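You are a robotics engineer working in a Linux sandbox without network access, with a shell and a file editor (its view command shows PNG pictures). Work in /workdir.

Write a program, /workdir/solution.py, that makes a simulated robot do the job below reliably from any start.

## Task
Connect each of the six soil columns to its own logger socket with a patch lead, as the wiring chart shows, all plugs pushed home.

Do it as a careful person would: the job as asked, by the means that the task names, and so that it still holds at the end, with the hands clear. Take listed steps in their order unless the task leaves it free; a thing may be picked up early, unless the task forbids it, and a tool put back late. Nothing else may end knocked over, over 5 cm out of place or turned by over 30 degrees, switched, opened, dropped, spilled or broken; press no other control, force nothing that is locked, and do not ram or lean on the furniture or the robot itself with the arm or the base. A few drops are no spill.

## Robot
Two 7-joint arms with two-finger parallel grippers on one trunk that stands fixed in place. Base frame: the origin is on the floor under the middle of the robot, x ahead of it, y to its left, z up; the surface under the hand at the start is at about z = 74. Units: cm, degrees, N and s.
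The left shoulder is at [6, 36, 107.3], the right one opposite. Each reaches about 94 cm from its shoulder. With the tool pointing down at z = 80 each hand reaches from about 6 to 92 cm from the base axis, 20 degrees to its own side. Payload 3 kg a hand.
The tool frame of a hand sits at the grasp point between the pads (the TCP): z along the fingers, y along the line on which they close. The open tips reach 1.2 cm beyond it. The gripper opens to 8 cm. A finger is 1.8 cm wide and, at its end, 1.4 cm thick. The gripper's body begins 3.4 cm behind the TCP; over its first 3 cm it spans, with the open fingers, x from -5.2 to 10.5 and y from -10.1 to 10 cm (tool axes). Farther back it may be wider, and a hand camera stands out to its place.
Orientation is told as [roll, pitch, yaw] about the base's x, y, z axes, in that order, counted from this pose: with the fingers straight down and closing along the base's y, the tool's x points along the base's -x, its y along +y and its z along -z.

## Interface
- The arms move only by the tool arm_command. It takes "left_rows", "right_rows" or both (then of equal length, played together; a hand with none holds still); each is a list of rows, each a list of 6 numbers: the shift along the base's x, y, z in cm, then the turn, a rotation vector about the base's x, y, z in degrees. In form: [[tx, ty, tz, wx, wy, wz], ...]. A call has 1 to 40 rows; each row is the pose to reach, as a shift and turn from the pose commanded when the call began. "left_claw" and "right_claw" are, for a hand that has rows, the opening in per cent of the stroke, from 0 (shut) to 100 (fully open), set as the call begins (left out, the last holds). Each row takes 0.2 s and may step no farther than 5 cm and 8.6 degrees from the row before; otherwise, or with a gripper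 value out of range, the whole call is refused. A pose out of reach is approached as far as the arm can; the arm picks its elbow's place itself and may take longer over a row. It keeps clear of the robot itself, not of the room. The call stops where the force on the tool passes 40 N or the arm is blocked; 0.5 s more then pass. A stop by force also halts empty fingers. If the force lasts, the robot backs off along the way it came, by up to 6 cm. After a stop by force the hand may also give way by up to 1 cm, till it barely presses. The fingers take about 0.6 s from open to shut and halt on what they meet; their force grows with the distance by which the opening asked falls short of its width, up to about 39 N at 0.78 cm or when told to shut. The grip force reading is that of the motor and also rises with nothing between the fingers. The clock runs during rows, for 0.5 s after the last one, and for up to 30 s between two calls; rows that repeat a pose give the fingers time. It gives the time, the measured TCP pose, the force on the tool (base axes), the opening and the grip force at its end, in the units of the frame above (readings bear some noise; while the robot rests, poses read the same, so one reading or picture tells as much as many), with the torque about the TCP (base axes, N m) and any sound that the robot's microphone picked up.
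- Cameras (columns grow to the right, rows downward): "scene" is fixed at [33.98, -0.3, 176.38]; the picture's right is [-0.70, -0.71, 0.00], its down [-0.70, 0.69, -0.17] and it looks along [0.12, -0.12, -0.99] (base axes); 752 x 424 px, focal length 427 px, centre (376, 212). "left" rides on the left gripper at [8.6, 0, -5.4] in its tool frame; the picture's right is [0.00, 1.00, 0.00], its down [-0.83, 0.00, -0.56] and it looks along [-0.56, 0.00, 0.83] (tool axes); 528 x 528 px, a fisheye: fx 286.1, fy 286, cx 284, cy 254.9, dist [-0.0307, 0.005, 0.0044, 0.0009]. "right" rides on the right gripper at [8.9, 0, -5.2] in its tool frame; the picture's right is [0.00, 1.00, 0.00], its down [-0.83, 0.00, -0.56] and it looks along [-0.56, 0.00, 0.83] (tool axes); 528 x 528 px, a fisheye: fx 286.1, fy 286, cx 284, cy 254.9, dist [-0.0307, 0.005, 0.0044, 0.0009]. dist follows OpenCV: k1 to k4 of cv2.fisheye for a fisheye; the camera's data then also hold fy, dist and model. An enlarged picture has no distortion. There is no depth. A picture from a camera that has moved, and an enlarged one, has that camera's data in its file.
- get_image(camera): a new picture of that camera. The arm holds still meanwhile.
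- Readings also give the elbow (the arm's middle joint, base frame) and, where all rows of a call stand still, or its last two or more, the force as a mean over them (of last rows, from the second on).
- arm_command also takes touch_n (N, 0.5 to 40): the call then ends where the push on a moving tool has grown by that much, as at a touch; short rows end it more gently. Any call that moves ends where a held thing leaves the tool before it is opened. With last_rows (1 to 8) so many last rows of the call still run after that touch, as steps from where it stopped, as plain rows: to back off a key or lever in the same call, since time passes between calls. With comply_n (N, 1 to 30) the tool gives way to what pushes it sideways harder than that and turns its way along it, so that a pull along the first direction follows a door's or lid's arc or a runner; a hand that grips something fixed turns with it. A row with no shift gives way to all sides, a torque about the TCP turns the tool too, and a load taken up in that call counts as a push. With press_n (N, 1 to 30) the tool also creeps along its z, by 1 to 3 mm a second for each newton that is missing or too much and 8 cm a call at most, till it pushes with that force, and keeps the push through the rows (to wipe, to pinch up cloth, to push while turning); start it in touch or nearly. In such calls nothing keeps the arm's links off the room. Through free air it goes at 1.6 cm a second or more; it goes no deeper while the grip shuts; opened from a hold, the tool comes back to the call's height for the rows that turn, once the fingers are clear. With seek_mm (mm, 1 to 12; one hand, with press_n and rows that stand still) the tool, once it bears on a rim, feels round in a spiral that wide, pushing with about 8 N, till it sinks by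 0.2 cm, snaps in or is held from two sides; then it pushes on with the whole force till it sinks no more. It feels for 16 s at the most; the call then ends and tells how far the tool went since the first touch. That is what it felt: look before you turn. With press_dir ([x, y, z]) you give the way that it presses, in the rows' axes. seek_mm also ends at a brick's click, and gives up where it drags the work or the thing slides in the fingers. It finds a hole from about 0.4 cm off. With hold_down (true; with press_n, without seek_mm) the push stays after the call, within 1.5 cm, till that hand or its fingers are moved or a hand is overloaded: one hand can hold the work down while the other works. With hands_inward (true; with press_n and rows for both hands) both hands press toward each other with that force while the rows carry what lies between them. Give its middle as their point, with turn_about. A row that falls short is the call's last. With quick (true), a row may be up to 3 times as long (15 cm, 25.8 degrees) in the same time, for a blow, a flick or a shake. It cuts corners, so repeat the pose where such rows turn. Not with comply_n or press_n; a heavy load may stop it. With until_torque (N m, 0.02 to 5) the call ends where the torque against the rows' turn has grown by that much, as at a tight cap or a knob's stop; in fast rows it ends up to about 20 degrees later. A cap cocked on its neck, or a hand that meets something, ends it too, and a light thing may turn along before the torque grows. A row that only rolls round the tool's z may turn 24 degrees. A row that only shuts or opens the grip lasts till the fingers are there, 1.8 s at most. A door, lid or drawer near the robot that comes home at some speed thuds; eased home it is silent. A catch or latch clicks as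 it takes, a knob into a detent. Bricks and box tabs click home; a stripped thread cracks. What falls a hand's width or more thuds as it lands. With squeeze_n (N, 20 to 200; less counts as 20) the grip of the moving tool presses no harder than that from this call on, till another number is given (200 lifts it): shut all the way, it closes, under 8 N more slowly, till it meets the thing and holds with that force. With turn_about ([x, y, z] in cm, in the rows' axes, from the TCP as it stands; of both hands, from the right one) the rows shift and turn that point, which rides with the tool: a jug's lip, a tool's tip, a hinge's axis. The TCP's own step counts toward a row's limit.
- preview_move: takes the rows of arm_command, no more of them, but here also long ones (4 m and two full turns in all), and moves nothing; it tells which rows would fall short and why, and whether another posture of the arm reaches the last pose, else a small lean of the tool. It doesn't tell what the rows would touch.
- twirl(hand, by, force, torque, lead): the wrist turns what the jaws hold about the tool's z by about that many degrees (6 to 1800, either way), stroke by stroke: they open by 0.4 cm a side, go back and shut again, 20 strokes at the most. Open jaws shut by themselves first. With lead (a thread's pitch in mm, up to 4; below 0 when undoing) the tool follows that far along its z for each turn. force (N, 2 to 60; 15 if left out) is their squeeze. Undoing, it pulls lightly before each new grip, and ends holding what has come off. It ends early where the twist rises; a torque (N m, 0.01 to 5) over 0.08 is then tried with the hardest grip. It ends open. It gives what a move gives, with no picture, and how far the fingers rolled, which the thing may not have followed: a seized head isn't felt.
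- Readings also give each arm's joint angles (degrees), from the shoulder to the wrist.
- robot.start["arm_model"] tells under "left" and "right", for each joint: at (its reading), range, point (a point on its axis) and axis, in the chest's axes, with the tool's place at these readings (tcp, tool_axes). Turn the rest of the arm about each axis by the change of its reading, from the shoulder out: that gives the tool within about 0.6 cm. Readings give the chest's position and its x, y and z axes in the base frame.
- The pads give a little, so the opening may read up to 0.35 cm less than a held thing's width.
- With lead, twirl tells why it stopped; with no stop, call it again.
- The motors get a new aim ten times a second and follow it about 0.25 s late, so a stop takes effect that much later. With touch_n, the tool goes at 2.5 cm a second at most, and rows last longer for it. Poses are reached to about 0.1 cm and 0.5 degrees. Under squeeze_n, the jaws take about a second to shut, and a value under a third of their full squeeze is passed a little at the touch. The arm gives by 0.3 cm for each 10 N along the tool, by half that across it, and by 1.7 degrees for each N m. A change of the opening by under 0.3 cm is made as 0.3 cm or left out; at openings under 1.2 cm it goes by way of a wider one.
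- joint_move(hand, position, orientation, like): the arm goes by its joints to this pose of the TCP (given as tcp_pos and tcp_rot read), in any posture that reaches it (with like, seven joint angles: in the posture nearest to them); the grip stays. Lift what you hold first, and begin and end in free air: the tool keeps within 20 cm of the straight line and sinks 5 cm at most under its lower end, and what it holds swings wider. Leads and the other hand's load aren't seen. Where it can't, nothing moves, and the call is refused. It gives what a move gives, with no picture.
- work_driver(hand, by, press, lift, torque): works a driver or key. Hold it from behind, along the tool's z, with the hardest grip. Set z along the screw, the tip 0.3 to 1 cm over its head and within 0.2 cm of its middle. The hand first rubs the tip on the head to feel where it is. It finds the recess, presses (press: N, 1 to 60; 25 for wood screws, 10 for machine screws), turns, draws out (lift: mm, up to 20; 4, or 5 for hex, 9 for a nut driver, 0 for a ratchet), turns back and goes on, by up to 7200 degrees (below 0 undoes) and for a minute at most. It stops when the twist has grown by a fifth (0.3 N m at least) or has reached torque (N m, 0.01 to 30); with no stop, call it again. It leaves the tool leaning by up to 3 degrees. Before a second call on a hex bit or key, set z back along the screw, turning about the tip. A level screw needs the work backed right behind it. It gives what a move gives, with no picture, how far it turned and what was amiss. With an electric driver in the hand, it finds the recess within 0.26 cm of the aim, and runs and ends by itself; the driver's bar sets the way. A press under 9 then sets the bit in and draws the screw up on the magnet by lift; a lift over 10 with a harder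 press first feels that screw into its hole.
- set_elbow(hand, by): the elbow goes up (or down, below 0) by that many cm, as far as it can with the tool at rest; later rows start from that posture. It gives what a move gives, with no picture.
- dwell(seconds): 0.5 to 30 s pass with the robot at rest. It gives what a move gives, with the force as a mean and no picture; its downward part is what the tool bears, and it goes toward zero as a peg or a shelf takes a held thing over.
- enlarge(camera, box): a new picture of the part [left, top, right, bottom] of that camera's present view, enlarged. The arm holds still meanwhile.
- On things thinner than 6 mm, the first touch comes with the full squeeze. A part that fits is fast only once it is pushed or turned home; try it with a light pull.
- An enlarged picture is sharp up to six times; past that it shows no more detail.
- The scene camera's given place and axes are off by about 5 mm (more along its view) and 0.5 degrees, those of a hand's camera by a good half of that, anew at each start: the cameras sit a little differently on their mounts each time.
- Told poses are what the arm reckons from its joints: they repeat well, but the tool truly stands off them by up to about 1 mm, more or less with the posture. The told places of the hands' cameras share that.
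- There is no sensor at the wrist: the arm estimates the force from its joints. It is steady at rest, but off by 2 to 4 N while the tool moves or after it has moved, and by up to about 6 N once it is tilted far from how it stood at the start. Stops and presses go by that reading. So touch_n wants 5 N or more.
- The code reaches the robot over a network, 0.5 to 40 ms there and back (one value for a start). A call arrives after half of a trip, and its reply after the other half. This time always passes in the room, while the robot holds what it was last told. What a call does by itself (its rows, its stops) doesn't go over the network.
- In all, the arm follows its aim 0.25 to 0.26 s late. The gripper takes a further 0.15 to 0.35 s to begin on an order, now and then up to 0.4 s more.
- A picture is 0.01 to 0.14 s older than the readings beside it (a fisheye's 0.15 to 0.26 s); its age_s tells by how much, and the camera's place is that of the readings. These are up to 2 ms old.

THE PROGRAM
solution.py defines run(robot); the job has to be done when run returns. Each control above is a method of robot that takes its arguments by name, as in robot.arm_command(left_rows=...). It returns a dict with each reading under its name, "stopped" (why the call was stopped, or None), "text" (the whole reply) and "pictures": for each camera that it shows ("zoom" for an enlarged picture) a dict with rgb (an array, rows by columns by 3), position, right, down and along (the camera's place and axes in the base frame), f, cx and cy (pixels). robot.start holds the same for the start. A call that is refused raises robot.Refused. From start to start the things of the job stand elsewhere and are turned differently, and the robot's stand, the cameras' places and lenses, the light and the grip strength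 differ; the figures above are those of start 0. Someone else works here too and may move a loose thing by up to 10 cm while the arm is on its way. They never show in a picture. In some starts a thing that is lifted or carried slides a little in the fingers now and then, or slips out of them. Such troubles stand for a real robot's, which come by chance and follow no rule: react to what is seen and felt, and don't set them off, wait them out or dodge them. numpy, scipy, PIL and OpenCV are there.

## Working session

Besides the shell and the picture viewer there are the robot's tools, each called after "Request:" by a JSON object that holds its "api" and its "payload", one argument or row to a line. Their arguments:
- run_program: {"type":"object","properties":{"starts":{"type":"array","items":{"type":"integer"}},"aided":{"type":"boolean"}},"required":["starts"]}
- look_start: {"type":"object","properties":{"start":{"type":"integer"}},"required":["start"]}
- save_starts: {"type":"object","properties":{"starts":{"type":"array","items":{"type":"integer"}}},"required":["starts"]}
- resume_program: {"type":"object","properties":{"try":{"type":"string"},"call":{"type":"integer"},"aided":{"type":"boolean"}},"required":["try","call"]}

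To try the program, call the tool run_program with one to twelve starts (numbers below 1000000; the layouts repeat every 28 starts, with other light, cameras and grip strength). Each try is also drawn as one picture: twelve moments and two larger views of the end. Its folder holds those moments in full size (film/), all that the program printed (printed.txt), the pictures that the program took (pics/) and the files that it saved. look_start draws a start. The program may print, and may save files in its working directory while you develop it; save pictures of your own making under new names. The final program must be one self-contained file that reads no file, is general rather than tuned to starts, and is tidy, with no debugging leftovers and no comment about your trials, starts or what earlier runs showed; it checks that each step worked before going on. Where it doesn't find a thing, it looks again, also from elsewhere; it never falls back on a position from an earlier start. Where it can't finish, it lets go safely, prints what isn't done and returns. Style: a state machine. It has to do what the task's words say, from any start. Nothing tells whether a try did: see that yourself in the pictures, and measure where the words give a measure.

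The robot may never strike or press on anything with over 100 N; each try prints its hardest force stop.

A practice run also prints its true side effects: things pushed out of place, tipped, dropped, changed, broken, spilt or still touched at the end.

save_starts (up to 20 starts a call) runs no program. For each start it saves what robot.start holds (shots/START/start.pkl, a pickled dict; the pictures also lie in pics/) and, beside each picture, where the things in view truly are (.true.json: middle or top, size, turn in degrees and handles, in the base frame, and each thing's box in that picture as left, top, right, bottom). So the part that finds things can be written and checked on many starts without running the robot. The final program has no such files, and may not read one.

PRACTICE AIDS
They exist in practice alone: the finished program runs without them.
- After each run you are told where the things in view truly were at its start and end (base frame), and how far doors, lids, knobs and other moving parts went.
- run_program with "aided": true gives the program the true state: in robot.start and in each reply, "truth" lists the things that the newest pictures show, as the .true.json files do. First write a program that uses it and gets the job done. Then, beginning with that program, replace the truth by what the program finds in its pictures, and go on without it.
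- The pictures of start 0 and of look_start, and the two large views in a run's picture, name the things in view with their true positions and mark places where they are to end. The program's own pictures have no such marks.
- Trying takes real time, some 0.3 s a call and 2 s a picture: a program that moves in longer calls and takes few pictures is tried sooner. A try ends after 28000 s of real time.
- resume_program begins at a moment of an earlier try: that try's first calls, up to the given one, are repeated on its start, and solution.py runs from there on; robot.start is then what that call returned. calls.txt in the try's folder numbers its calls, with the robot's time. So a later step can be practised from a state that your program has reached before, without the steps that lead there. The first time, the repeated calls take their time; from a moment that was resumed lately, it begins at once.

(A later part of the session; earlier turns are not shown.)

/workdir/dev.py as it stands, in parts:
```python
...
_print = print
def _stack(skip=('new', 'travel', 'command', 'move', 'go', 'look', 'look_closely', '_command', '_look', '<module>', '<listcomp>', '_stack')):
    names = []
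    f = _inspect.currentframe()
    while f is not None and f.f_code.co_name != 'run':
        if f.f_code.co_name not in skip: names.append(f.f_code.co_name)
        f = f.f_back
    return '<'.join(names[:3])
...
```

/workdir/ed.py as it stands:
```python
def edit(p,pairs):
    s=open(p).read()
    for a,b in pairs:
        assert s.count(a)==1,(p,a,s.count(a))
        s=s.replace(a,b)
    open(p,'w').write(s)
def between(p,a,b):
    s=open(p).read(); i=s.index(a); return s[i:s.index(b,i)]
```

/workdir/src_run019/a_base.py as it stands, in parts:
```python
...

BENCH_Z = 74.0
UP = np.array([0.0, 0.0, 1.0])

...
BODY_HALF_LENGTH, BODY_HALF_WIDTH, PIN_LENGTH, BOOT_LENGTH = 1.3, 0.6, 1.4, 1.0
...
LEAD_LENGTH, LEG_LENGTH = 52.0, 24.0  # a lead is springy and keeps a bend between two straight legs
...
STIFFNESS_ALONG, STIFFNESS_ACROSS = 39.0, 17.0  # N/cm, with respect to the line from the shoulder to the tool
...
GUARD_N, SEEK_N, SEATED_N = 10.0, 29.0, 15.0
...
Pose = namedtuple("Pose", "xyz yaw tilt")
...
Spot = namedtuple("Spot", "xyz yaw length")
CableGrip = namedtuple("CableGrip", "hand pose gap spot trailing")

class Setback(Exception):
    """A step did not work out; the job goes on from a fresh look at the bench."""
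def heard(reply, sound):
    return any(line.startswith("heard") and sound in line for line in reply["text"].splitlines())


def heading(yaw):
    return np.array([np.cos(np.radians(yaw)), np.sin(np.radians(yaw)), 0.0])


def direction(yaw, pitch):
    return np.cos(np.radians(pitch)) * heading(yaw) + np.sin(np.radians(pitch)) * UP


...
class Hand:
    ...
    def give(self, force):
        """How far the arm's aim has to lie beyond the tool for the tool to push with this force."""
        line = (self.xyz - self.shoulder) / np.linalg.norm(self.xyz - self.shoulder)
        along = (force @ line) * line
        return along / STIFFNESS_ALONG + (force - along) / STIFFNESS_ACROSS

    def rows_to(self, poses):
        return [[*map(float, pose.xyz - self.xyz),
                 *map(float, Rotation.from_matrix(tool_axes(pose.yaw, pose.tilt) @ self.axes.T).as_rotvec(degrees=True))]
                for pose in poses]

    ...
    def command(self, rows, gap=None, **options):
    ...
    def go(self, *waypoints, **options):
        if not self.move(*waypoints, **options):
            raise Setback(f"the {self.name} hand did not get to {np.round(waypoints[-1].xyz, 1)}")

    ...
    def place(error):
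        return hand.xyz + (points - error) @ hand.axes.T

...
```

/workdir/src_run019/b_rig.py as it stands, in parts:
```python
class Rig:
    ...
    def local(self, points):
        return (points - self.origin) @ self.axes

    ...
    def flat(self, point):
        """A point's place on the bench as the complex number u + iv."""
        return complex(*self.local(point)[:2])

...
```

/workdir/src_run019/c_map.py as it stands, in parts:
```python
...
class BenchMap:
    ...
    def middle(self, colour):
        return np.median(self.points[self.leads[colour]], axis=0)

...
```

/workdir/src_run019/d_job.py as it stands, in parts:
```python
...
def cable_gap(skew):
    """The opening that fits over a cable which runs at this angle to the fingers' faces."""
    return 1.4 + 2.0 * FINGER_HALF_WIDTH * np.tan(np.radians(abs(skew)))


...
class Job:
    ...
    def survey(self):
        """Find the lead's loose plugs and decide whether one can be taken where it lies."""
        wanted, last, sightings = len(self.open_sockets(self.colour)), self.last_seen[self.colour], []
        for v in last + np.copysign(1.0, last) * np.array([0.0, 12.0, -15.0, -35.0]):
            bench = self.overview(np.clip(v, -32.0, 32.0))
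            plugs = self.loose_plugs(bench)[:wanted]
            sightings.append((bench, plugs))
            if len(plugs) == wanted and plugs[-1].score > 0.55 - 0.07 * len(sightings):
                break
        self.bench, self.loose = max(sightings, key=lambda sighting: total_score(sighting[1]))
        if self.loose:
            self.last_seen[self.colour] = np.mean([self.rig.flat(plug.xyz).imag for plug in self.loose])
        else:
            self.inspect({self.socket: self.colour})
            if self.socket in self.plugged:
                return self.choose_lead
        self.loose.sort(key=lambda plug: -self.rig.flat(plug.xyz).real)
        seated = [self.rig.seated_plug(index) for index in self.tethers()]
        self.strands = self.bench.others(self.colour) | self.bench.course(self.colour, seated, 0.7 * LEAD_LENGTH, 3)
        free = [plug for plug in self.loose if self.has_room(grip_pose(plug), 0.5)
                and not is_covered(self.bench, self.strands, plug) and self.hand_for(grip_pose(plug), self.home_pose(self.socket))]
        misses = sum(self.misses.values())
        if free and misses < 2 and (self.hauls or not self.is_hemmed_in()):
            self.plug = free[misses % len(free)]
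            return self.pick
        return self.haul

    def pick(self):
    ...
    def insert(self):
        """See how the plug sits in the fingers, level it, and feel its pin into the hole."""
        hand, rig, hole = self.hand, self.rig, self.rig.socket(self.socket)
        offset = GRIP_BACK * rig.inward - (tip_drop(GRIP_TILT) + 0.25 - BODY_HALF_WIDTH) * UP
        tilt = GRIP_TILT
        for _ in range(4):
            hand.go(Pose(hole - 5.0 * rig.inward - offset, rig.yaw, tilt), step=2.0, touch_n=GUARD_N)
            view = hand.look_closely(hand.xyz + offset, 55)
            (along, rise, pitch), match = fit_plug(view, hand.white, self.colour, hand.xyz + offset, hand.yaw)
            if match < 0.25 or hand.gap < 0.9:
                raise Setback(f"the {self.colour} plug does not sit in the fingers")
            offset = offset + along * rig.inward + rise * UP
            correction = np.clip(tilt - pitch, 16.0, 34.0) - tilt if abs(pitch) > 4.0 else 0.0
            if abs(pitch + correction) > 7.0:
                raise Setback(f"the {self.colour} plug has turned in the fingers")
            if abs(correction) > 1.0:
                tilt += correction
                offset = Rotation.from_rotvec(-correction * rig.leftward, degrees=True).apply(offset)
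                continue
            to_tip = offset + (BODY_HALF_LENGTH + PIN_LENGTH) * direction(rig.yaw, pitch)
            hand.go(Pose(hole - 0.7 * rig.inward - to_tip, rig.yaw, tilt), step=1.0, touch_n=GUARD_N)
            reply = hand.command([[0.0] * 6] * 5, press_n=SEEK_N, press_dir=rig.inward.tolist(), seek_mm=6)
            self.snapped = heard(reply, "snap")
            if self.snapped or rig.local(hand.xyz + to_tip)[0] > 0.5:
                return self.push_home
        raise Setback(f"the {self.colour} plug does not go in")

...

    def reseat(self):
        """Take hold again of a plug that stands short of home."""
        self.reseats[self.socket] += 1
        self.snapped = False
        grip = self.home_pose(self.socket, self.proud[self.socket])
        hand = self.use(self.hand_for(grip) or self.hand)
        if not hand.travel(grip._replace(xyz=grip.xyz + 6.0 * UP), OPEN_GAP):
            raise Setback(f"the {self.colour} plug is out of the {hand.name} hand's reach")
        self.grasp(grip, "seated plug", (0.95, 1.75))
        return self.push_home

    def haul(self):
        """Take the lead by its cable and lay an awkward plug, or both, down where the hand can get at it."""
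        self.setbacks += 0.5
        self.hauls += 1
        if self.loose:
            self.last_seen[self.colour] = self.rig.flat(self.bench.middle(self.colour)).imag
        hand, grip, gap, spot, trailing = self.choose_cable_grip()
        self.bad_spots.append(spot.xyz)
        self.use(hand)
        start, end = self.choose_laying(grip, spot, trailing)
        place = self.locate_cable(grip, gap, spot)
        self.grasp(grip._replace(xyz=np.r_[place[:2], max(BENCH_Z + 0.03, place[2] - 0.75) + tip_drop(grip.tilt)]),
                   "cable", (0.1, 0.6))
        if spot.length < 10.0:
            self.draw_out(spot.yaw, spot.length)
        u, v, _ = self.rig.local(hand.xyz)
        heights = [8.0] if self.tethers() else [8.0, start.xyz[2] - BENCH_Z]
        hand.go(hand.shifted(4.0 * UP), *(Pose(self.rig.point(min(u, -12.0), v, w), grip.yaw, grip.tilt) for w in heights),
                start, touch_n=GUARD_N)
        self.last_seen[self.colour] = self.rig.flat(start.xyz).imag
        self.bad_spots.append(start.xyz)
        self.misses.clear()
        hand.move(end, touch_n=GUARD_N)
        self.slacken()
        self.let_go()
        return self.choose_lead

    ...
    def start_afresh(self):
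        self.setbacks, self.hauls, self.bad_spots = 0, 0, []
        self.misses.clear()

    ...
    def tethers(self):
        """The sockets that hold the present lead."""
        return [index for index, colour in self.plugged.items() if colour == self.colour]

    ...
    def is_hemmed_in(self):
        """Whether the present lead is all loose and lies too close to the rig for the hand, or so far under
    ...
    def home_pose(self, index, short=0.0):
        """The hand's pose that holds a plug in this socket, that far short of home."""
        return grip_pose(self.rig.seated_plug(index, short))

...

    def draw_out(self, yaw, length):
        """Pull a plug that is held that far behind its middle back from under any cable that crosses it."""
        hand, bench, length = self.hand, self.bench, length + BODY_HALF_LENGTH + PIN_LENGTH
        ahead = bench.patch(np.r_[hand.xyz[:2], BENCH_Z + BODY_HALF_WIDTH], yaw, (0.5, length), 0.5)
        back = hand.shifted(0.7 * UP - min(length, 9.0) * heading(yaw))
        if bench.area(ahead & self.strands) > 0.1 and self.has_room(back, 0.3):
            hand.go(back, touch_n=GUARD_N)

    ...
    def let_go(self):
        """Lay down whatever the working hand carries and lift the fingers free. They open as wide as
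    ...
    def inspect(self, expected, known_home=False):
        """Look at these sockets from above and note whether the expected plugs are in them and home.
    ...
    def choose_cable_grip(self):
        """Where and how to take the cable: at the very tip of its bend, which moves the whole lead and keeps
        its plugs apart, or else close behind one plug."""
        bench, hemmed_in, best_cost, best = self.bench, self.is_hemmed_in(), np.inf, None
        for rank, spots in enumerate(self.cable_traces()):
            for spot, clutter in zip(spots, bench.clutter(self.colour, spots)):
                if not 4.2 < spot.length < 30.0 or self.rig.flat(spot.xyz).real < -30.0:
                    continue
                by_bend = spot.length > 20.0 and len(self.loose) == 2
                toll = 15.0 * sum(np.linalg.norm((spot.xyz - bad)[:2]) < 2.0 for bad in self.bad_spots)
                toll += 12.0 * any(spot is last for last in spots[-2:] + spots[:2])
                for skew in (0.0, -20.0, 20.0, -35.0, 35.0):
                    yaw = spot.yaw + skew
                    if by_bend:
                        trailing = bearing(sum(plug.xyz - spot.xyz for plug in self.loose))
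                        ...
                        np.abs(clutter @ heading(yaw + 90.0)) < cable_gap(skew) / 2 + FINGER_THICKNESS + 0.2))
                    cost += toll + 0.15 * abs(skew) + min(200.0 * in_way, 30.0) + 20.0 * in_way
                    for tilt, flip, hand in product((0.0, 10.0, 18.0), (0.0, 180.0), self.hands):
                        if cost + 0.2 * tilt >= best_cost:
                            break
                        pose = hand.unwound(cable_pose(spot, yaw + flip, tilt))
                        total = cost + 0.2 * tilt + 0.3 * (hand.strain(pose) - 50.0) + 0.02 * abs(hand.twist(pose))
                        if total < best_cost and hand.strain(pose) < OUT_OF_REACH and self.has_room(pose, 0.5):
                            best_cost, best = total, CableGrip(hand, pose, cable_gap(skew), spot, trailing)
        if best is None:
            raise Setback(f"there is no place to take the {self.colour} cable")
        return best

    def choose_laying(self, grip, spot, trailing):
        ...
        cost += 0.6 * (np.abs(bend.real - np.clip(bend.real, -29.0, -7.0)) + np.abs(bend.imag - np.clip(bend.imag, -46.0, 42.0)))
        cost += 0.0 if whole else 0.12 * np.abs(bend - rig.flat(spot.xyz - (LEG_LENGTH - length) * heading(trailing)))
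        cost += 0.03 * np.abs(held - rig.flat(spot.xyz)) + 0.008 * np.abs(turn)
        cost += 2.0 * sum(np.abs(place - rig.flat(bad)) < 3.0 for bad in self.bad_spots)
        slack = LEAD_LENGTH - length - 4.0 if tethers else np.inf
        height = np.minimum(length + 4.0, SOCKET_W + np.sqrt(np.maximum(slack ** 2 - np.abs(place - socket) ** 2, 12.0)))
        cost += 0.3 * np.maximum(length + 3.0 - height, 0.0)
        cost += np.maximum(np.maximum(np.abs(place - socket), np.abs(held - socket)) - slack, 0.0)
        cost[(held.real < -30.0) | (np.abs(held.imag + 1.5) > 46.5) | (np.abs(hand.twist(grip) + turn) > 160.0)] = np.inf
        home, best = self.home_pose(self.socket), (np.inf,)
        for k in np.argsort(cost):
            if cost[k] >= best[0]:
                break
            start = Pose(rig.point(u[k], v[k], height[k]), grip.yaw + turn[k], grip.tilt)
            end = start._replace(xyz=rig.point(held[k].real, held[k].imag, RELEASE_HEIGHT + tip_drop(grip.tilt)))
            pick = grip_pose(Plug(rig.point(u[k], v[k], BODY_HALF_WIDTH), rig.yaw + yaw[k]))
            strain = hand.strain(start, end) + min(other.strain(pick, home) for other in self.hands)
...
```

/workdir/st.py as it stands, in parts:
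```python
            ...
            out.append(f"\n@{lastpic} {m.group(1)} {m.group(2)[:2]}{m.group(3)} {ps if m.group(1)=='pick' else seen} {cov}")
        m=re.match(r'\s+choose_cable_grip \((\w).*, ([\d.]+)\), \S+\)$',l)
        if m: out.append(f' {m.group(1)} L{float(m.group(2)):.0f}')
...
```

```bash
cd /workdir && diff -r src_run018 src; python3 t39.py; python3 st.py 019_start86 019_start81 019_start82
```

```text
diff -r src_run018/a_base.py src/a_base.py
39a40
> STIFFNESS_ALONG, STIFFNESS_ACROSS = 39.0, 17.0  # N/cm, with respect to the line from the shoulder to the tool
46c47,48
< GUARD_N, PUSH_N = 10.0, 29.0
---
> GUARD_N, SEEK_N, SEATED_N = 10.0, 29.0, 15.0
> PUSHES_N = (23.0, 26.0, 29.0, 32.0, 35.0)
173a176,181
> 
>     def give(self, force):
>         """How far the arm's aim has to lie beyond the tool for the tool to push with this force."""
>         line = (self.xyz - self.shoulder) / np.linalg.norm(self.xyz - self.shoulder)
>         along = (force @ line) * line
>         return along / STIFFNESS_ALONG + (force - along) / STIFFNESS_ACROSS
diff -r src_run018/d_job.py src/d_job.py
41c41
<     over = strands & bench.patch(plug.xyz, plug.yaw, (-2.4, 0.5), 0.4, 0.3)
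---
>     over = strands & bench.patch(plug.xyz, plug.yaw, (-1.4, 0.5), 0.4, 0.3)
66c66
<         self.snapped = False
---
>         self.snapped = self.seated = False
200c200
<         for v in last - np.copysign(1.0, last) * np.array([0.0, 15.0, -15.0, 35.0]):
---
>         for v in last + np.copysign(1.0, last) * np.array([0.0, 12.0, -15.0, -35.0]):
276c276
<             reply = hand.command([[0.0] * 6] * 5, press_n=PUSH_N, press_dir=rig.inward.tolist(), seek_mm=6)
---
>             reply = hand.command([[0.0] * 6] * 5, press_n=SEEK_N, press_dir=rig.inward.tolist(), seek_mm=6)
283,289c283,292
<         """Push on in short steps until the plug has snapped in and bears on its seat, or until the
<         arm's force limit stops it; then ease off."""
<         hand, step = self.hand, 0.08 * self.rig.inward
<         aim = hand.xyz
<         for count in (8, 7, 4, 4, 4):
<             reply = hand.command([[*(step * (k + 1)).tolist(), 0.0, 0.0, 0.0] for k in range(count)])
<             aim = aim + step * count
---
>         """Push harder and harder until the plug has snapped in and bears on its seat; then ease off.
> 
>         The aim allows for the arm's uneven give, which would else load the pin sideways and jam it.
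>         """
>         hand, inward = self.hand, self.rig.inward
>         start = aim = hand.xyz
>         for push in PUSHES_N:
>             goal = hand.xyz + hand.give(push * inward)
>             reply = hand.command([[*(share * (goal - aim)).tolist(), 0.0, 0.0, 0.0] for share in np.linspace(0.125, 1.0, 8)])
>             aim = hand.xyz if hand.stopped else goal
291,293c294,295
<             if hand.stopped:
<                 return self.release
<             if self.snapped and hand.force @ self.rig.inward < -10.0:
---
>             self.seated = self.snapped and hand.force @ inward < -SEATED_N
>             if self.seated or (hand.xyz - start) @ inward < -0.5:
295c297
<         hand.command([[*(hand.xyz + step - aim).tolist(), 0.0, 0.0, 0.0]] * 3)
---
>         hand.command([[*(hand.xyz + 0.08 * inward - aim).tolist(), 0.0, 0.0, 0.0]] * 3)
301c303
<         self.inspect({self.socket: self.colour}, known_home=self.snapped)
---
>         self.inspect({self.socket: self.colour}, known_home=self.seated)
321a324,325
>         if self.loose:
>             self.last_seen[self.colour] = self.rig.flat(self.bench.middle(self.colour)).imag
446c450,451
<         hand.move(grip, step=0.5, touch_n=7.0)
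---
>         if hand.move(grip._replace(xyz=grip.xyz + 0.4 * UP), step=0.5, touch_n=7.0):
>             hand.move(grip, step=0.1, touch_n=7.0)
500c505
<         A plug that was just heard to snap in is home; where it shows is the mark for later looks.
---
>         A plug that has just snapped in and borne on its seat is home; where it shows is the mark for later looks.
016 139 no snap in seek 15 then snapped 12
017 132 no snap in seek 14 then snapped 14
018 144 no snap in seek 21 then snapped 19
019 142 no snap in seek 19 then snapped 2
along  snap 0.1 0.14 no 0.09 0.15 | rate by bin [(-0.4, 0.21), (-0.14, 0.08), (0.0, 0.15), (0.06, 0.15), (0.12, 0.1), (0.2, 0.11), (0.35, 0.17)]
rise   snap 0.02 0.16 no -0.03 0.18 | rate by bin [(-0.68, 0.12), (-0.29, 0.23), (-0.15, 0.18), (0.03, 0.09), (0.1, 0.04), (0.14, 0.03), (0.2, 0.26)]
pitch  snap 0.98 0.99 no -0.42 1.85 | rate by bin [(-3.92, 0.71), (-1.38, 0.24), (0.11, 0.1), (0.69, 0.04), (1.09, 0.09), (1.49, 0.05), (2.66, 0.07)]
dtilt  snap -1.77 0.97 no -1.81 1.11 | rate by bin [(-8.9, 0.14), (-3.6, 0.23), (-2.2, 0.1), (-1.8, 0.07), (-1.4, 0.04), (-1.1, 0.16), (-0.7, 0.39)]
yaw    snap 0.03 0.26 no -0.07 0.66 | rate by bin [(-2.08, 0.39), (-0.42, 0.14), (-0.19, 0.07), (-0.05, 0.06), (0.11, 0.12), (0.25, 0.12), (0.51, 0.29)]
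dy     snap -0.02 0.07 no -0.02 0.08 | rate by bin [(-0.29, 0.14), (-0.14, 0.14), (-0.08, 0.11), (-0.04, 0.12), (-0.0, 0.08), (0.04, 0.16), (0.1, 0.17)]
dz     snap 0.1 0.08 no 0.09 0.11 | rate by bin [(-0.23, 0.29), (-0.03, 0.13), (0.04, 0.11), (0.09, 0.07), (0.12, 0.11), (0.16, 0.13), (0.23, 0.17)]
dx     snap 2.44 0.17 no 2.08 0.22 | rate by bin [(1.64, 0.93), (2.02, 0.36), (2.24, 0.03), (2.36, 0.05), (2.46, 0.02), (2.57, 0.01), (2.71, 0.0)]
yrel   snap -19.95 15.87 no -19.52 17.76 | rate by bin [(-51.24, 0.14), (-46.09, 0.17), (-35.03, 0.11), (-24.55, 0.07), (-16.05, 0.14), (-5.94, 0.13), (7.56, 0.18)]
##### 019_start86

@33 pick bl9 (-15,-2,103°,.70) ff ok
@55 pick bl1 (-19,-5,81°,.74) f ok
@80 haul or11 [69,-8,121°] [72,-6,122°]  r L26 h0.3
@96 pick or11 (-17,-20,155°,.85) ff ok
@120 pick or3 (-22,-22,99°,.89) f FORCE138 ok
@120 reseat or3 [55,-19,99°] f ok
@166 haul ye10 [49,-1,69°] [53,-2,73°] Cf r L5 h0.7
@190 haul ye10   !!197 there is no place to take the yellow cable
@207 haul ye10   !!214 there is no place to take the yellow cable
@224 haul ye10   !!231 there is no place to take the yellow cable
@241 haul ye10   !!248 there is no place to take the yellow cable
@253 haul pu8 [71,8,-118°] [75,6,-117°]  l L28 h0.2
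@268 pick pu8 (-17,4,-132°,.81) ff ok
@290 pick pu4 (-23,5,-113°,.86) f ok
@290 reseat pu4 [54,8,-112°] f ok
@328 haul gr6 [60,15,-88°] [65,16,-89°] f l L27 h0.2
@343 pick gr6 (-15,19,-91°,.86) ff ok
@366 pick gr2 (-22,19,-90°,.88) f ok
@388 pick re7 (-22,9,-84°,.85) ff ok
@412 pick re0 (-27,10,-89°,.78) f ok
@443 haul ye10   !!450 there is no place to take the yellow cable
@460 haul ye10   !!467 there is no place to take the yellow cable
@477 haul ye10   !!484 there is no place to take the yellow cable
@494 haul ye10   !!501 there is no place to take the yellow cable
@513 haul ye10   !!520 there is no place to take the yellow cable
@530 haul ye10   !!537 there is no place to take the yellow cable
@547 haul ye10   !!554 there is no place to take the yellow cable
@564 haul ye10   !!571 there is no place to take the yellow cable
##### 019_start81

@33 haul pu8 [67,-1,-56°] [70,1,-57°]  l L27 h0.2
@49 pick pu8 (-15,-3,-103°,.71) ff ok
@71 pick pu4 (-22,0,-71°,.85) f ok
@95 haul re6 [49,-4,-115°] [45,-3,-104°] ff l L27 h0.3
@110 pick re6 (-20,2,-113°,.83) ff ok
@110 reseat re6 [52,-6,-110°] ff ok
@151 pick re2 (-32,18,-169°,.68) f ok
@176 haul gr7 [53,4,-72°] [57,5,-68°] Cf l L27 h0.2
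@191 pick gr7 (-18,16,-102°,.86) ff ok
@213 pick gr0 (-28,19,-105°,.78) f ok
@237 pick bl9 (-13,-14,89°,.58) ff ok
@259 pick bl1 (-16,-10,60°,.77) f ok
@282 haul or11 [63,-15,83°] [67,-15,81°]  r L28 h0.5
@297 pick or11 (-24,-2,104°,.81) Cf ok
@297 reseat or11 [48,-9,104°] Cf ok
@337 haul or3 [57,-7,92°] C r L5 h0.8
@353 pick or3 (-23,0,105°,.84) f ok
@378 haul ye10 [51,-23,69°] [50,-15,51°] ff r L5 h0.7 FORCE386
@393 pick ye10 (-22,-8,57°,.72) ff !!402 the right hand did not get to [ 64.5 -33.6  83.5]
@410 pick ye10 (-13,-10,27°,.66) ff !!421 the yellow plug has turned in the fingers
@431 haul ye10 [60,-15,55°] [61,-35,-32°] ff r L5 h0.8
@447 pick ye10 (-11,-25,-29°,.54) ff !!458 the yellow plug has turned in the fingers
@465 pick ye10 (-16,-1,73°,.79) ff ok
@489 haul ye5 [62,-34,-48°]  r L5 h1.8
@505 pick ye5 (-16,-37,-80°,.77) f ok
##### 019_start82

@33 pick bl9 (-19,-4,93°,.73) ff ok
@55 pick bl1 (-22,-5,96°,.72) f ok
@78 haul or11 [71,-19,93°] [67,-19,92°]  r L27 h0.3
@93 pick or11 (-18,-23,93°,.78) ff ok
@115 pick or3 (-26,-26,70°,.78) f ok
@138 haul ye10 [57,-26,74°] [55,-21,56°] ff r L8 h0.2
@154 pick ye10 (-21,-8,50°,.62) ff !!165 the yellow plug does not sit in the fingers
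@172 pick ye10 (-12,-24,0°,.75) Cf ok
@194 haul ye5 [72,-33,68°]  r L12 h2.0 !!202 the fingers closed to 0.0 cm, not on the yellow cable alone
@211 haul ye5 [68,-31,90°] C r L13 h0.7 !!220 the right hand did not get to [ 54.6 -18.2  91.1]
@232 haul ye5 [68,-30,86°]  r L14 h2.2
@247 pick ye5 (-13,-15,28°,.77) f ok
@269 haul pu8 [71,-8,-80°] [75,-8,-82°]  l L27 h0.2
@287 pick pu8 (-17,-3,-103°,.78) ff ok
@312 pick pu4 (-25,-2,-88°,.81) f ok
@334 pick re6 (-25,14,-92°,.83) ff ok
@357 pick re2 (-29,14,-91°,.81) f ok
@383 pick gr7 (-17,5,-73°,.92) ff ok
@406 pick gr0 (-19,2,-60°,.92) f ok
```

```bash
cd /workdir && grep -h -A5 "seek_mm" runs/018_start70/log.txt | cut -c1-230 | sed -E "s/\{'press_n[^}]*\}//; s/\['head pan.*\]//" | grep -v "^==" | head -60; echo; grep -h -A8 "seek_mm" runs/019_start89/log.txt | cut -c1-330 | sed -E "s/\{'press_n[^}]*\}//; s/\['head pan.*\]//" | grep -E "insert|push_home n" | head -70
```

```text
#45 t98 r insert n5   -> [ 75.16 -30.    79.55] y-0.0 t20.3 F [-0.6  1.8 -0.3] gap 1.1 stopped in row 5 (right hand): it sank and bears a
#46 t100 r push_home n8   -> [ 75.17 -30.    79.55] y-0.1 t20.0 F [-22.2   1.2   4.7] gap 1.1    
#47 t101 r push_home n3   -> [ 75.16 -30.    79.54] y0.0 t20.2 F [-4.6  0.7  0.4] gap 1.1    
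#48 t103 r set_gap<let_go<release n6  gap>2.3 -> [ 75.16 -30.    79.54] y0.0 t20.3 F [ 0.3  1.3 -0.3] gap 2.3    
--
#66 t146 r insert n5   -> [75.13 -6.44 79.55] y-0.1 t20.7 F [ 0.5  0.3 -0.6] gap 1.1 stopped in row 5 (right hand): it sank and bears aga
#67 t148 r push_home n8   -> [75.14 -6.44 79.56] y0.0 t20.4 F [-21.4  -3.3   4. ] gap 1.1    
#68 t149 r push_home n3   -> [75.14 -6.43 79.55] y-0.2 t20.6 F [-3.9 -0.9  0.3] gap 1.1    
#69 t151 r set_gap<let_go<release n6  gap>2.3 -> [75.13 -6.44 79.55] y-0.1 t20.7 F [ 1.1  0.3 -0.6] gap 2.3    
--
#102 t264 r insert n5   -> [ 75.16 -47.01  79.54] y-0.2 t20.2 F [-5.3  1.   3.8] gap 1.1 stopped in row 5 (right hand): it sank and bears
#103 t266 r push_home n8   -> [ 75.17 -47.01  79.54] y-0.3 t20.0 F [-23.9   2.4   7.9] gap 1.1    
#104 t267 r push_home n3   -> [ 75.16 -47.01  79.53] y-0.3 t20.2 F [-6.  -0.6  3.8] gap 1.1    
#105 t270 r set_gap<let_go<release n6  gap>2.3 -> [ 75.16 -47.01  79.53] y-0.2 t20.2 F [ 0.3 -0.3  1.1] gap 2.3    
--
#123 t316 r insert n5   -> [ 75.16 -13.83  79.55] y-0.0 t20.5 F [-1.9  0.5  1.2] gap 1.1 stopped in row 5 (right hand): it sank and bears
#124 t318 r push_home n8   -> [ 75.17 -13.82  79.55] y-0.0 t20.1 F [-24.   -2.    7.1] gap 1.1    
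#125 t319 r push_home n3   -> [ 75.17 -13.82  79.54] y-0.1 t20.4 F [-6.4 -0.4  2.8] gap 1.1    
#126 t322 r set_gap<let_go<release n6  gap>2.3 -> [ 75.16 -13.82  79.54] y0.0 t20.4 F [-0.9  0.8 -0.3] gap 2.3    
--
#147 t375 r insert n5   -> [ 75.09 -38.49  79.62] y0.2 t15.5 F [-3.7  0.8  3.5] gap 1.1 stopped in row 5 (right hand): it sank and bears 
#148 t377 r push_home n8   -> [ 75.11 -38.49  79.62] y0.1 t15.0 F [-23.5   1.7   6.5] gap 1.1    
#149 t378 r push_home n3   -> [ 75.11 -38.49  79.61] y0.1 t15.2 F [-5.5  0.   2.1] gap 1.1    
#150 t381 r set_gap<let_go<release n6  gap>2.3 -> [ 75.1  -38.49  79.6 ] y0.1 t15.4 F [-0.7  0.5  0.9] gap 2.3    
--
#168 t427 r insert n5   -> [ 75.17 -21.23  79.54] y0.0 t20.6 F [-3.3 -0.9  2.7] gap 1.1 stopped in row 5 (right hand): it sank and bears 
#169 t430 r push_home n8   -> [ 75.17 -21.23  79.55] y-0.1 t20.2 F [-24.9  -2.3   8.1] gap 1.1    
#170 t431 r push_home n3   -> [ 75.17 -21.23  79.54] y-0.1 t20.3 F [-6.2 -1.6  2.5] gap 1.1    
#171 t433 r set_gap<let_go<release n6  gap>2.3 -> [ 75.17 -21.23  79.54] y-0.1 t20.5 F [-0.9 -1.   1.3] gap 2.3    
--
#207 t544 l insert n5   -> [75.53  5.97 80.19] y-0.5 t14.9 F [-2.5 -0.1 -0.1] gap 1.06 stopped in row 5 (left hand): it sank and bears ag
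#208 t547 l push_home n8   -> [75.58  5.95 80.17] y-0.4 t15.4 F [-19.5   5.3   3.6] gap 1.06    
#209 t548 l push_home n3   -> [75.56  5.96 80.18] y-0.5 t15.2 F [-11.1   3.2   2.2] gap 1.06    
#210 t550 l set_gap<let_go<release n6  gap>2.3 -> [75.59  5.97 80.15] y-0.5 t15.5 F [-8.2  1.9  0.9] gap 2.26    
--
#229 t606 r insert n5   -> [ 75.24 -17.52  80.02] y0.1 t18.3 F [ 0.2  0.4 -1. ] gap 1.06 stopped in row 5 (right hand): it sank and bears
#230 t608 r push_home n8   -> [ 75.26 -17.51  80.04] y0.1 t17.7 F [-21.8  -1.7   5.7] gap 1.06    
#231 t609 r push_home n3   -> [ 75.25 -17.51  80.02] y0.1 t18.1 F [-5.4 -1.   1.6] gap 1.06    
#232 t612 r set_gap<let_go<release n6  gap>2.3 -> [ 75.25 -17.52  80.03] y0.1 t18.0 F [-0.3 -0.4  1. ] gap 2.26    
--
#266 t728 l insert n5   -> [74.72 23.   79.67] y0.0 t20.2 F [-3.9  0.2  0.2] gap 1.1 stopped in row 5 (left hand): it sank and bears agai
#267 t730 l push_home n8   -> [74.73 22.99 79.67] y-0.1 t19.8 F [-25.4   3.    4.6] gap 1.1    
#268 t731 l push_home n3   -> [74.73 23.   79.66] y-0.1 t20.1 F [-7.5  0.1  0.3] gap 1.1    
#269 t734 l set_gap<let_go<release n6  gap>2.3 -> [74.72 22.99 79.65] y0.0 t20.2 F [-2.7  0.2 -0.4] gap 2.3    
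--
#287 t778 l insert n5   -> [ 74.88 -10.21  79.49] y0.5 t21.4 F [-4.2  1.7  0.6] gap 1.1 stopped in row 5 (left hand): it sank and bears a
#288 t780 l push_home n8   -> [ 74.89 -10.24  79.5 ] y0.5 t21.0 F [-26.9  10.7   4.1] gap 1.1    
#289 t781 l push_home n3   -> [ 74.89 -10.23  79.48] y0.6 t21.2 F [-6.1  2.9  0.2] gap 1.1    
#290 t783 l set_gap<let_go<release n6  gap>2.3 -> [ 74.89 -10.22  79.48] y0.5 t21.3 F [-1.3  0.8 -0.9] gap 2.3    
--
#311 t841 l insert n5   -> [74.95 14.51 79.54] y-0.1 t20.8 F [-3.5 -0.7 -1. ] gap 1.1 stopped in row 5 (left hand): it sank and bears aga
#312 t843 l push_home n8   -> [74.95 14.51 79.54] y-0.2 t20.6 F [-26.1   3.7   6.2] gap 1.1    
#313 t844 l push_home n3   -> [74.95 14.51 79.53] y-0.1 t20.7 F [-7.4 -0.5  0. ] gap 1.1    
#314 t847 l set_gap<let_go<release n6  gap>2.3 -> [74.95 14.51 79.53] y-0.1 t20.8 F [-2.7 -0.4 -0.6] gap 2.3    
--
#332 t890 l insert n5   -> [74.9  -2.81 79.52] y0.3 t20.3 F [-3.1  0.6 -1. ] gap 1.1 stopped in row 5 (left hand): it sank and bears agai
#333 t892 l push_home n8   -> [74.91 -2.82 79.52] y0.2 t20.1 F [-26.4   6.9   4.3] gap 1.1    
#334 t893 l push_home n3   -> [74.91 -2.81 79.52] y0.3 t20.2 F [-7.6  0.4  0.3] gap 1.1    
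#335 t895 l set_gap<let_go<release n6  gap>2.3 -> [74.9  -2.81 79.51] y0.3 t20.3 F [-2.3 -0.3  0.1] gap 2.3    

#47 t105 l insert n5   -> [75.18  5.97 79.63] y0.3 t19.7 F [-2.5  1.5 -1.9] gap 1.12 stopped in row 5 (left hand): it sank and bears again, or is held from ['the left tool went since the first touch: [1.02, -0.02, 0.08]', 'heard: snap']
#48 t107 l push_home n8   -> [75.19  5.98 79.64] y-0.1 t19.2 F [-28.6   3.5   1.3] gap 1.12    
#49 t108 l push_home n3   -> [75.18  5.97 79.62] y0.3 t19.6 F [-5.5  1.5 -0.8] gap 1.12    
#71 t162 r insert n5   -> [ 75.07 -17.57  79.6 ] y0.1 t20.4 F [-4.5 -1.8  1.4] gap 1.12 stopped in row 5 (right hand): it sank and bears again, or is held fro ['the right tool went since the first touch: [0.97, 0.02, 0.07]', 'heard: sna
#72 t164 r push_home n8   -> [ 75.08 -17.57  79.61] y0.1 t19.9 F [-26.2  -1.6   3.3] gap 1.12    
#73 t166 r push_home n3   -> [ 75.07 -17.57  79.6 ] y0.0 t20.3 F [-6.5 -2.7  1.2] gap 1.12    
#112 t305 l insert n5   -> [74.92 22.98 79.89] y-0.3 t20.3 F [-2.6  0.3  0.3] gap 1.12 stopped in row 5 (left hand): it sank and bears again, or is held from ['the left tool went since the first touch: [0.61, 0.0, 0.08]', 'heard: snap']
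#113 t307 l push_home n8   -> [74.94 22.98 79.91] y-0.5 t19.6 F [-22.5   0.    1. ] gap 1.12    
#114 t308 l push_home n3   -> [74.93 22.98 79.89] y-0.3 t20.0 F [-5.8  0.1  0.6] gap 1.12    
#134 t355 l insert n5   -> [ 75.14 -10.18  79.86] y-0.2 t19.9 F [-1.8  1.6  0.4] gap 1.12 stopped in row 5 (left hand): it sank and bears again, or is held from ['the left tool went since the first touch: [0.83, -0.02, 0.08]', 'heard: s
#135 t357 l push_home n8   -> [ 75.16 -10.18  79.86] y-0.5 t19.2 F [-30.9   5.5   2.3] gap 1.12    
#136 t358 l push_home n3   -> [ 75.15 -10.18  79.84] y-0.2 t19.8 F [-3.8  1.2  0.5] gap 1.12    
#174 t477 l insert n5   -> [75.05 14.49 79.8 ] y-0.2 t20.2 F [-1.6 -0.1  0.1] gap 1.12 stopped in row 5 (left hand): it sank and bears again, or is held from ['the left tool went since the first touch: [0.97, 0.0, 0.04]', 'heard: snap']
#175 t479 l push_home n8   -> [75.06 14.49 79.82] y-0.4 t19.6 F [-23.5   0.6   1.9] gap 1.12    
#176 t480 l push_home n3   -> [75.05 14.49 79.8 ] y-0.3 t20.1 F [-3.8 -0.5 -0.2] gap 1.12    
#196 t524 l insert n5   -> [75.03 -2.79 79.59] y0.3 t20.5 F [-1.6  1.2  0.6] gap 1.12 stopped in row 5 (left hand): it sank and bears again, or is held from ['the left tool went since the first touch: [1.01, -0.01, 0.07]', 'heard: snap'
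#197 t526 l push_home n8   -> [75.05 -2.78 79.62] y0.0 t19.9 F [-25.7   2.2   2.2] gap 1.12    
#198 t527 l push_home n3   -> [75.04 -2.8  79.6 ] y0.3 t20.3 F [-5.3  2.1  0.3] gap 1.12    
#220 t580 r insert n5   -> [ 74.91 -30.06  79.51] y-0.3 t20.4 F [-2.   0.8  0. ] gap 1.12 stopped in row 5 (right hand): it sank and bears again, or is held fro ['the right tool went since the first touch: [0.96, 0.03, 0.05]', 'heard: s
#221 t582 r push_home n8   -> [ 74.91 -30.06  79.53] y-0.3 t19.9 F [-25.5   0.6   1.1] gap 1.12    
#222 t583 r push_home n3   -> [ 74.91 -30.05  79.52] y-0.4 t20.3 F [-4.2  0.1 -0.1] gap 1.12    
#243 t631 r insert n5   -> [74.47 -6.5  79.51] y0.1 t20.7 F [-1.6 -1.5  1. ] gap 1.12 stopped in row 5 (right hand): it sank and bears again, or is held fro ['the right tool went since the first touch: [0.6, 0.02, 0.07]']  
#244 t633 r push_home n8   -> [74.49 -6.51 79.54] y0.4 t20.0 F [-20.9   0.    2.7] gap 1.12    
#245 t635 r push_home n8   -> [74.5  -6.51 79.55] y0.4 t19.9 F [-24.1  -1.3   3.1] gap 1.12    
#246 t637 r push_home n8   -> [74.75 -6.52 79.55] y0.4 t19.9 F [-19.8   0.   -0.3] gap 1.12  ['heard: snap'] SNAP 
#247 t638 r push_home n3   -> [74.74 -6.5  79.52] y0.1 t20.6 F [-3.4 -1.5  1.1] gap 1.12    
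#283 t746 r insert n5   -> [ 74.86 -47.04  79.53] y-0.1 t20.3 F [-3.6  0.   3.4] gap 1.12 stopped in row 5 (right hand): it sank and bears again, or is held fro ['the right tool went since the first touch: [1.34, -0.01, 0.2]', 'heard: s
#284 t748 r push_home n8   -> [ 74.86 -47.03  79.55] y-0.3 t19.9 F [-23.6   0.5   3.2] gap 1.12    
#285 t750 r push_home n3   -> [ 74.86 -47.03  79.53] y-0.2 t20.2 F [-5.4  0.3  2.8] gap 1.12    
#305 t800 r insert n5   -> [ 74.86 -13.89  79.51] y-0.2 t20.5 F [-4.2  0.6  3.8] gap 1.12 stopped in row 5 (right hand): it sank and bears again, or is held fro ['the right tool went since the first touch: [0.63, 0.02, 0.03]', 'heard: s
#306 t803 r push_home n8   -> [ 74.86 -13.88  79.54] y-0.1 t19.8 F [-25.5   0.4   3.7] gap 1.12    
#307 t804 r push_home n3   -> [ 74.86 -13.88  79.52] y-0.2 t20.3 F [-5.2  0.   2.2] gap 1.12    
#344 t924 r insert n5   -> [ 74.99 -38.55  79.84] y0.1 t20.7 F [-2.5  1.  -1. ] gap 1.12 stopped in row 5 (right hand): it sank and bears again, or is held fro ['the right tool went since the first touch: [0.63, 0.01, 0.01]', 'heard: sn
#345 t926 r push_home n8   -> [ 75.01 -38.55  79.85] y0.0 t20.1 F [-23.1   0.5   0.4] gap 1.12    
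#346 t927 r push_home n3   -> [ 75.   -38.54  79.83] y0.1 t20.5 F [-4.8  0.3 -0.4] gap 1.12    
#366 t979 r insert n5   -> [ 74.88 -21.32  79.8 ] y-0.7 t20.5 F [-2.8 -0.2  2.7] gap 1.12 stopped in row 5 (right hand): it sank and bears again, or is held fro ['the right tool went since the first touch: [0.59, -0.01, 0.04]', 'heard: 
#367 t981 r push_home n8   -> [ 74.89 -21.32  79.83] y-0.6 t19.7 F [-25.8   1.    4. ] gap 1.12    
#368 t982 r push_home n3   -> [ 74.89 -21.32  79.8 ] y-0.6 t20.3 F [-6.5  0.5  2.4] gap 1.12    
```

```bash
cd /workdir && cat > e5.py <<'EOF'
from ed import *
A,D='src/a_base.py','src/d_job.py'
edit(A,[
("STIFFNESS_ALONG, STIFFNESS_ACROSS = 39.0, 17.0  # N/cm, with respect to the line from the shoulder to the tool\n",""),
("PUSHES_N = (23.0, 26.0, 29.0, 32.0, 35.0)\n","PUSH_DEPTHS = (0.7, 0.75, 0.8, 0.9, 1.0, 1.0)  # how far the arm's aim runs ahead of a plug, push by push\nENTRY_PITCH = 1.5  # nose up, since the wrist gives under the push\n"),
(between(A,"    def give(self, force):","    def rows_to("),""),
("BENCH_Z = 74.0\n","BENCH_Z, BENCH_EDGE_U = 74.0, -31.0\n"),
('CableGrip = namedtuple("CableGrip", "hand pose gap spot trailing")','CableGrip = namedtuple("CableGrip", "hand pose gap spot trailing by_bend")'),
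])
edit(D,[
("        self.snapped = self.seated = False\n","        self.snapped = set()  # the sockets whose plugs were heard to snap in\n        self.seated = False\n"),
("""        if free and misses < 2 and (self.hauls or not self.is_hemmed_in()):
            self.plug = free[misses % len(free)]
            return self.pick
        return self.haul
""","""        self.plug = free[misses % len(free)] if free and misses < 2 else None
        return self.pick if self.plug and (self.hauls or not self.is_hemmed_in()) else self.haul
"""),
(between(D,"            correction = np.clip(tilt - pitch","    def reseat(self):"),
'''            correction = np.clip(tilt + ENTRY_PITCH - pitch, 16.0, 34.0) - tilt if abs(pitch - ENTRY_PITCH) > 1.5 else 0.0
            if abs(pitch + correction) > 7.0:
                raise Setback(f"the {self.colour} plug has turned in the fingers")
            tilt, pitch = tilt + correction, pitch + correction
            offset = Rotation.from_rotvec(-correction * rig.leftward, degrees=True).apply(offset)
            if abs(correction) > 4.0:
                continue
            to_tip = offset + (BODY_HALF_LENGTH + PIN_LENGTH) * direction(rig.yaw, pitch)
            hand.go(Pose(hole - 0.7 * rig.inward - to_tip, rig.yaw, tilt), step=1.0, touch_n=GUARD_N)
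            self.snapped.discard(self.socket)
            self.push([[0.0] * 6] * 5, press_n=SEEK_N, press_dir=rig.inward.tolist(), seek_mm=6)
            if self.socket in self.snapped or rig.local(hand.xyz + to_tip)[0] > 0.5:
                return self.push_home
        raise Setback(f"the {self.colour} plug does not go in")

    def push_home(self):
        """Push a little harder each time, until the plug has snapped in and sinks no more; then ease off."""
        hand, inward = self.hand, self.rig.inward
        start = aim = hand.xyz
        for depth in PUSH_DEPTHS:
            before, goal = hand.xyz, hand.xyz + depth * inward
            self.push([[*(share * (goal - aim)).tolist(), 0.0, 0.0, 0.0] for share in np.linspace(0.125, 1.0, 8)])
            aim = hand.xyz if hand.stopped else goal
            self.seated = (self.socket in self.snapped and not hand.stopped and hand.force @ inward < -SEATED_N
                           and (hand.xyz - before) @ inward < 0.05)
            if self.seated or (hand.xyz - start) @ inward < -0.5:
                break
        hand.command([[*(hand.xyz + 0.08 * inward - aim).tolist(), 0.0, 0.0, 0.0]] * 3)
        return self.release

    def release(self):
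        self.plugged[self.socket] = self.colour
        self.let_go()
        self.inspect({self.socket: self.colour}, known_home=self.seated)
        if self.socket not in self.plugged:
            raise Setback(f"the {self.colour} plug did not stay in its socket")
        if not self.seated and not self.reseats[self.socket]:
            self.proud.setdefault(self.socket, 0.1)
        self.start_afresh()
        return self.choose_lead

'''),
("""        self.snapped = False
        grip = self.home_pose(self.socket, self.proud[self.socket])
""","""        if self.proud[self.socket] > 0.3:
            self.snapped.discard(self.socket)
        grip = self.home_pose(self.socket, self.proud[self.socket])
"""),
(between(D,"    def haul(self):","        self.bad_spots.append(spot.xyz)"),
'''    def haul(self):
        """Take the lead by its cable and lay an awkward plug, or both, down where the hand can get at it.

        If its bend cannot be had, a plug that is free is better taken where it lies.
        """
        self.hauls += 1
        choice = self.choose_cable_grip()
        if self.plug and not (choice and choice.by_bend):
            return self.pick
        self.setbacks += 0.5
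        if not choice:
            raise Setback(f"there is no place to take the {self.colour} cable")
        if self.loose:
            self.last_seen[self.colour] = self.rig.flat(self.bench.middle(self.colour)).imag
        hand, grip, gap, spot, trailing, _ = choice
'''),
("""        if spot.length < 10.0:
            self.draw_out(spot.yaw, spot.length)
""","""        pushed_bend = self.rig.flat(spot.xyz - LEG_LENGTH * heading(spot.yaw))
        if spot.length < 10.0 and (self.tethers() or pushed_bend.real > BENCH_EDGE_U):
            self.draw_out(spot.yaw, spot.length)
"""),
("CableGrip(hand, pose, cable_gap(skew), spot, trailing)\n        if best is None:\n            raise Setback(f\"there is no place to take the {self.colour} cable\")\n",
 "CableGrip(hand, pose, cable_gap(skew), spot, trailing, by_bend)\n"),
("""        its plugs apart, or else close behind one plug.\"\"\"""","""        its plugs apart, or else close behind one plug. None if there is no such place.\"\"\""""),
("self.rig.flat(spot.xyz).real < -30.0:","self.rig.flat(spot.xyz).real < BENCH_EDGE_U + 1.0:"),
("cost[(held.real < -30.0) |","cost[(held.real < BENCH_EDGE_U + 1.0) |"),
("    def draw_out(self, yaw, length):",'''    def push(self, rows, **options):
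        """Push the held plug into its socket and listen for its snap."""
        if heard(self.hand.command(rows, **options), "snap"):
            self.snapped.add(self.socket)

    def draw_out(self, yaw, length):'''),
])
edit('dev.py',[("def _stack(skip=('new', ","def _stack(skip=('new', 'push', ")])
edit('st.py',[(r"([\d.]+)\), \S+\)$'",r"([\d.]+)\), \S+, \w+\)$'")])
EOF
python3 e5.py && python3 build.py dev.py && sed -n '/def haul/,/# Checking/p' src/d_job.py
```

```text
1528 lines
    def haul(self):
        """Take the lead by its cable and lay an awkward plug, or both, down where the hand can get at it.

        If its bend cannot be had, a plug that is free is better taken where it lies.
        """
        self.hauls += 1
        choice = self.choose_cable_grip()
        if self.plug and not (choice and choice.by_bend):
            return self.pick
        self.setbacks += 0.5
        if not choice:
            raise Setback(f"there is no place to take the {self.colour} cable")
        if self.loose:
            self.last_seen[self.colour] = self.rig.flat(self.bench.middle(self.colour)).imag
        hand, grip, gap, spot, trailing, _ = choice
        self.bad_spots.append(spot.xyz)
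        self.use(hand)
        start, end = self.choose_laying(grip, spot, trailing)
        place = self.locate_cable(grip, gap, spot)
        self.grasp(grip._replace(xyz=np.r_[place[:2], max(BENCH_Z + 0.03, place[2] - 0.75) + tip_drop(grip.tilt)]),
                   "cable", (0.1, 0.6))
        pushed_bend = self.rig.flat(spot.xyz - LEG_LENGTH * heading(spot.yaw))
        if spot.length < 10.0 and (self.tethers() or pushed_bend.real > BENCH_EDGE_U):
            self.draw_out(spot.yaw, spot.length)
        u, v, _ = self.rig.local(hand.xyz)
        heights = [8.0] if self.tethers() else [8.0, start.xyz[2] - BENCH_Z]
        hand.go(hand.shifted(4.0 * UP), *(Pose(self.rig.point(min(u, -12.0), v, w), grip.yaw, grip.tilt) for w in heights),
                start, touch_n=GUARD_N)
        self.last_seen[self.colour] = self.rig.flat(start.xyz).imag
        self.bad_spots.append(start.xyz)
        self.misses.clear()
        hand.move(end, touch_n=GUARD_N)
        self.slacken()
        self.let_go()
        return self.choose_lead

    # Checking and ending
```

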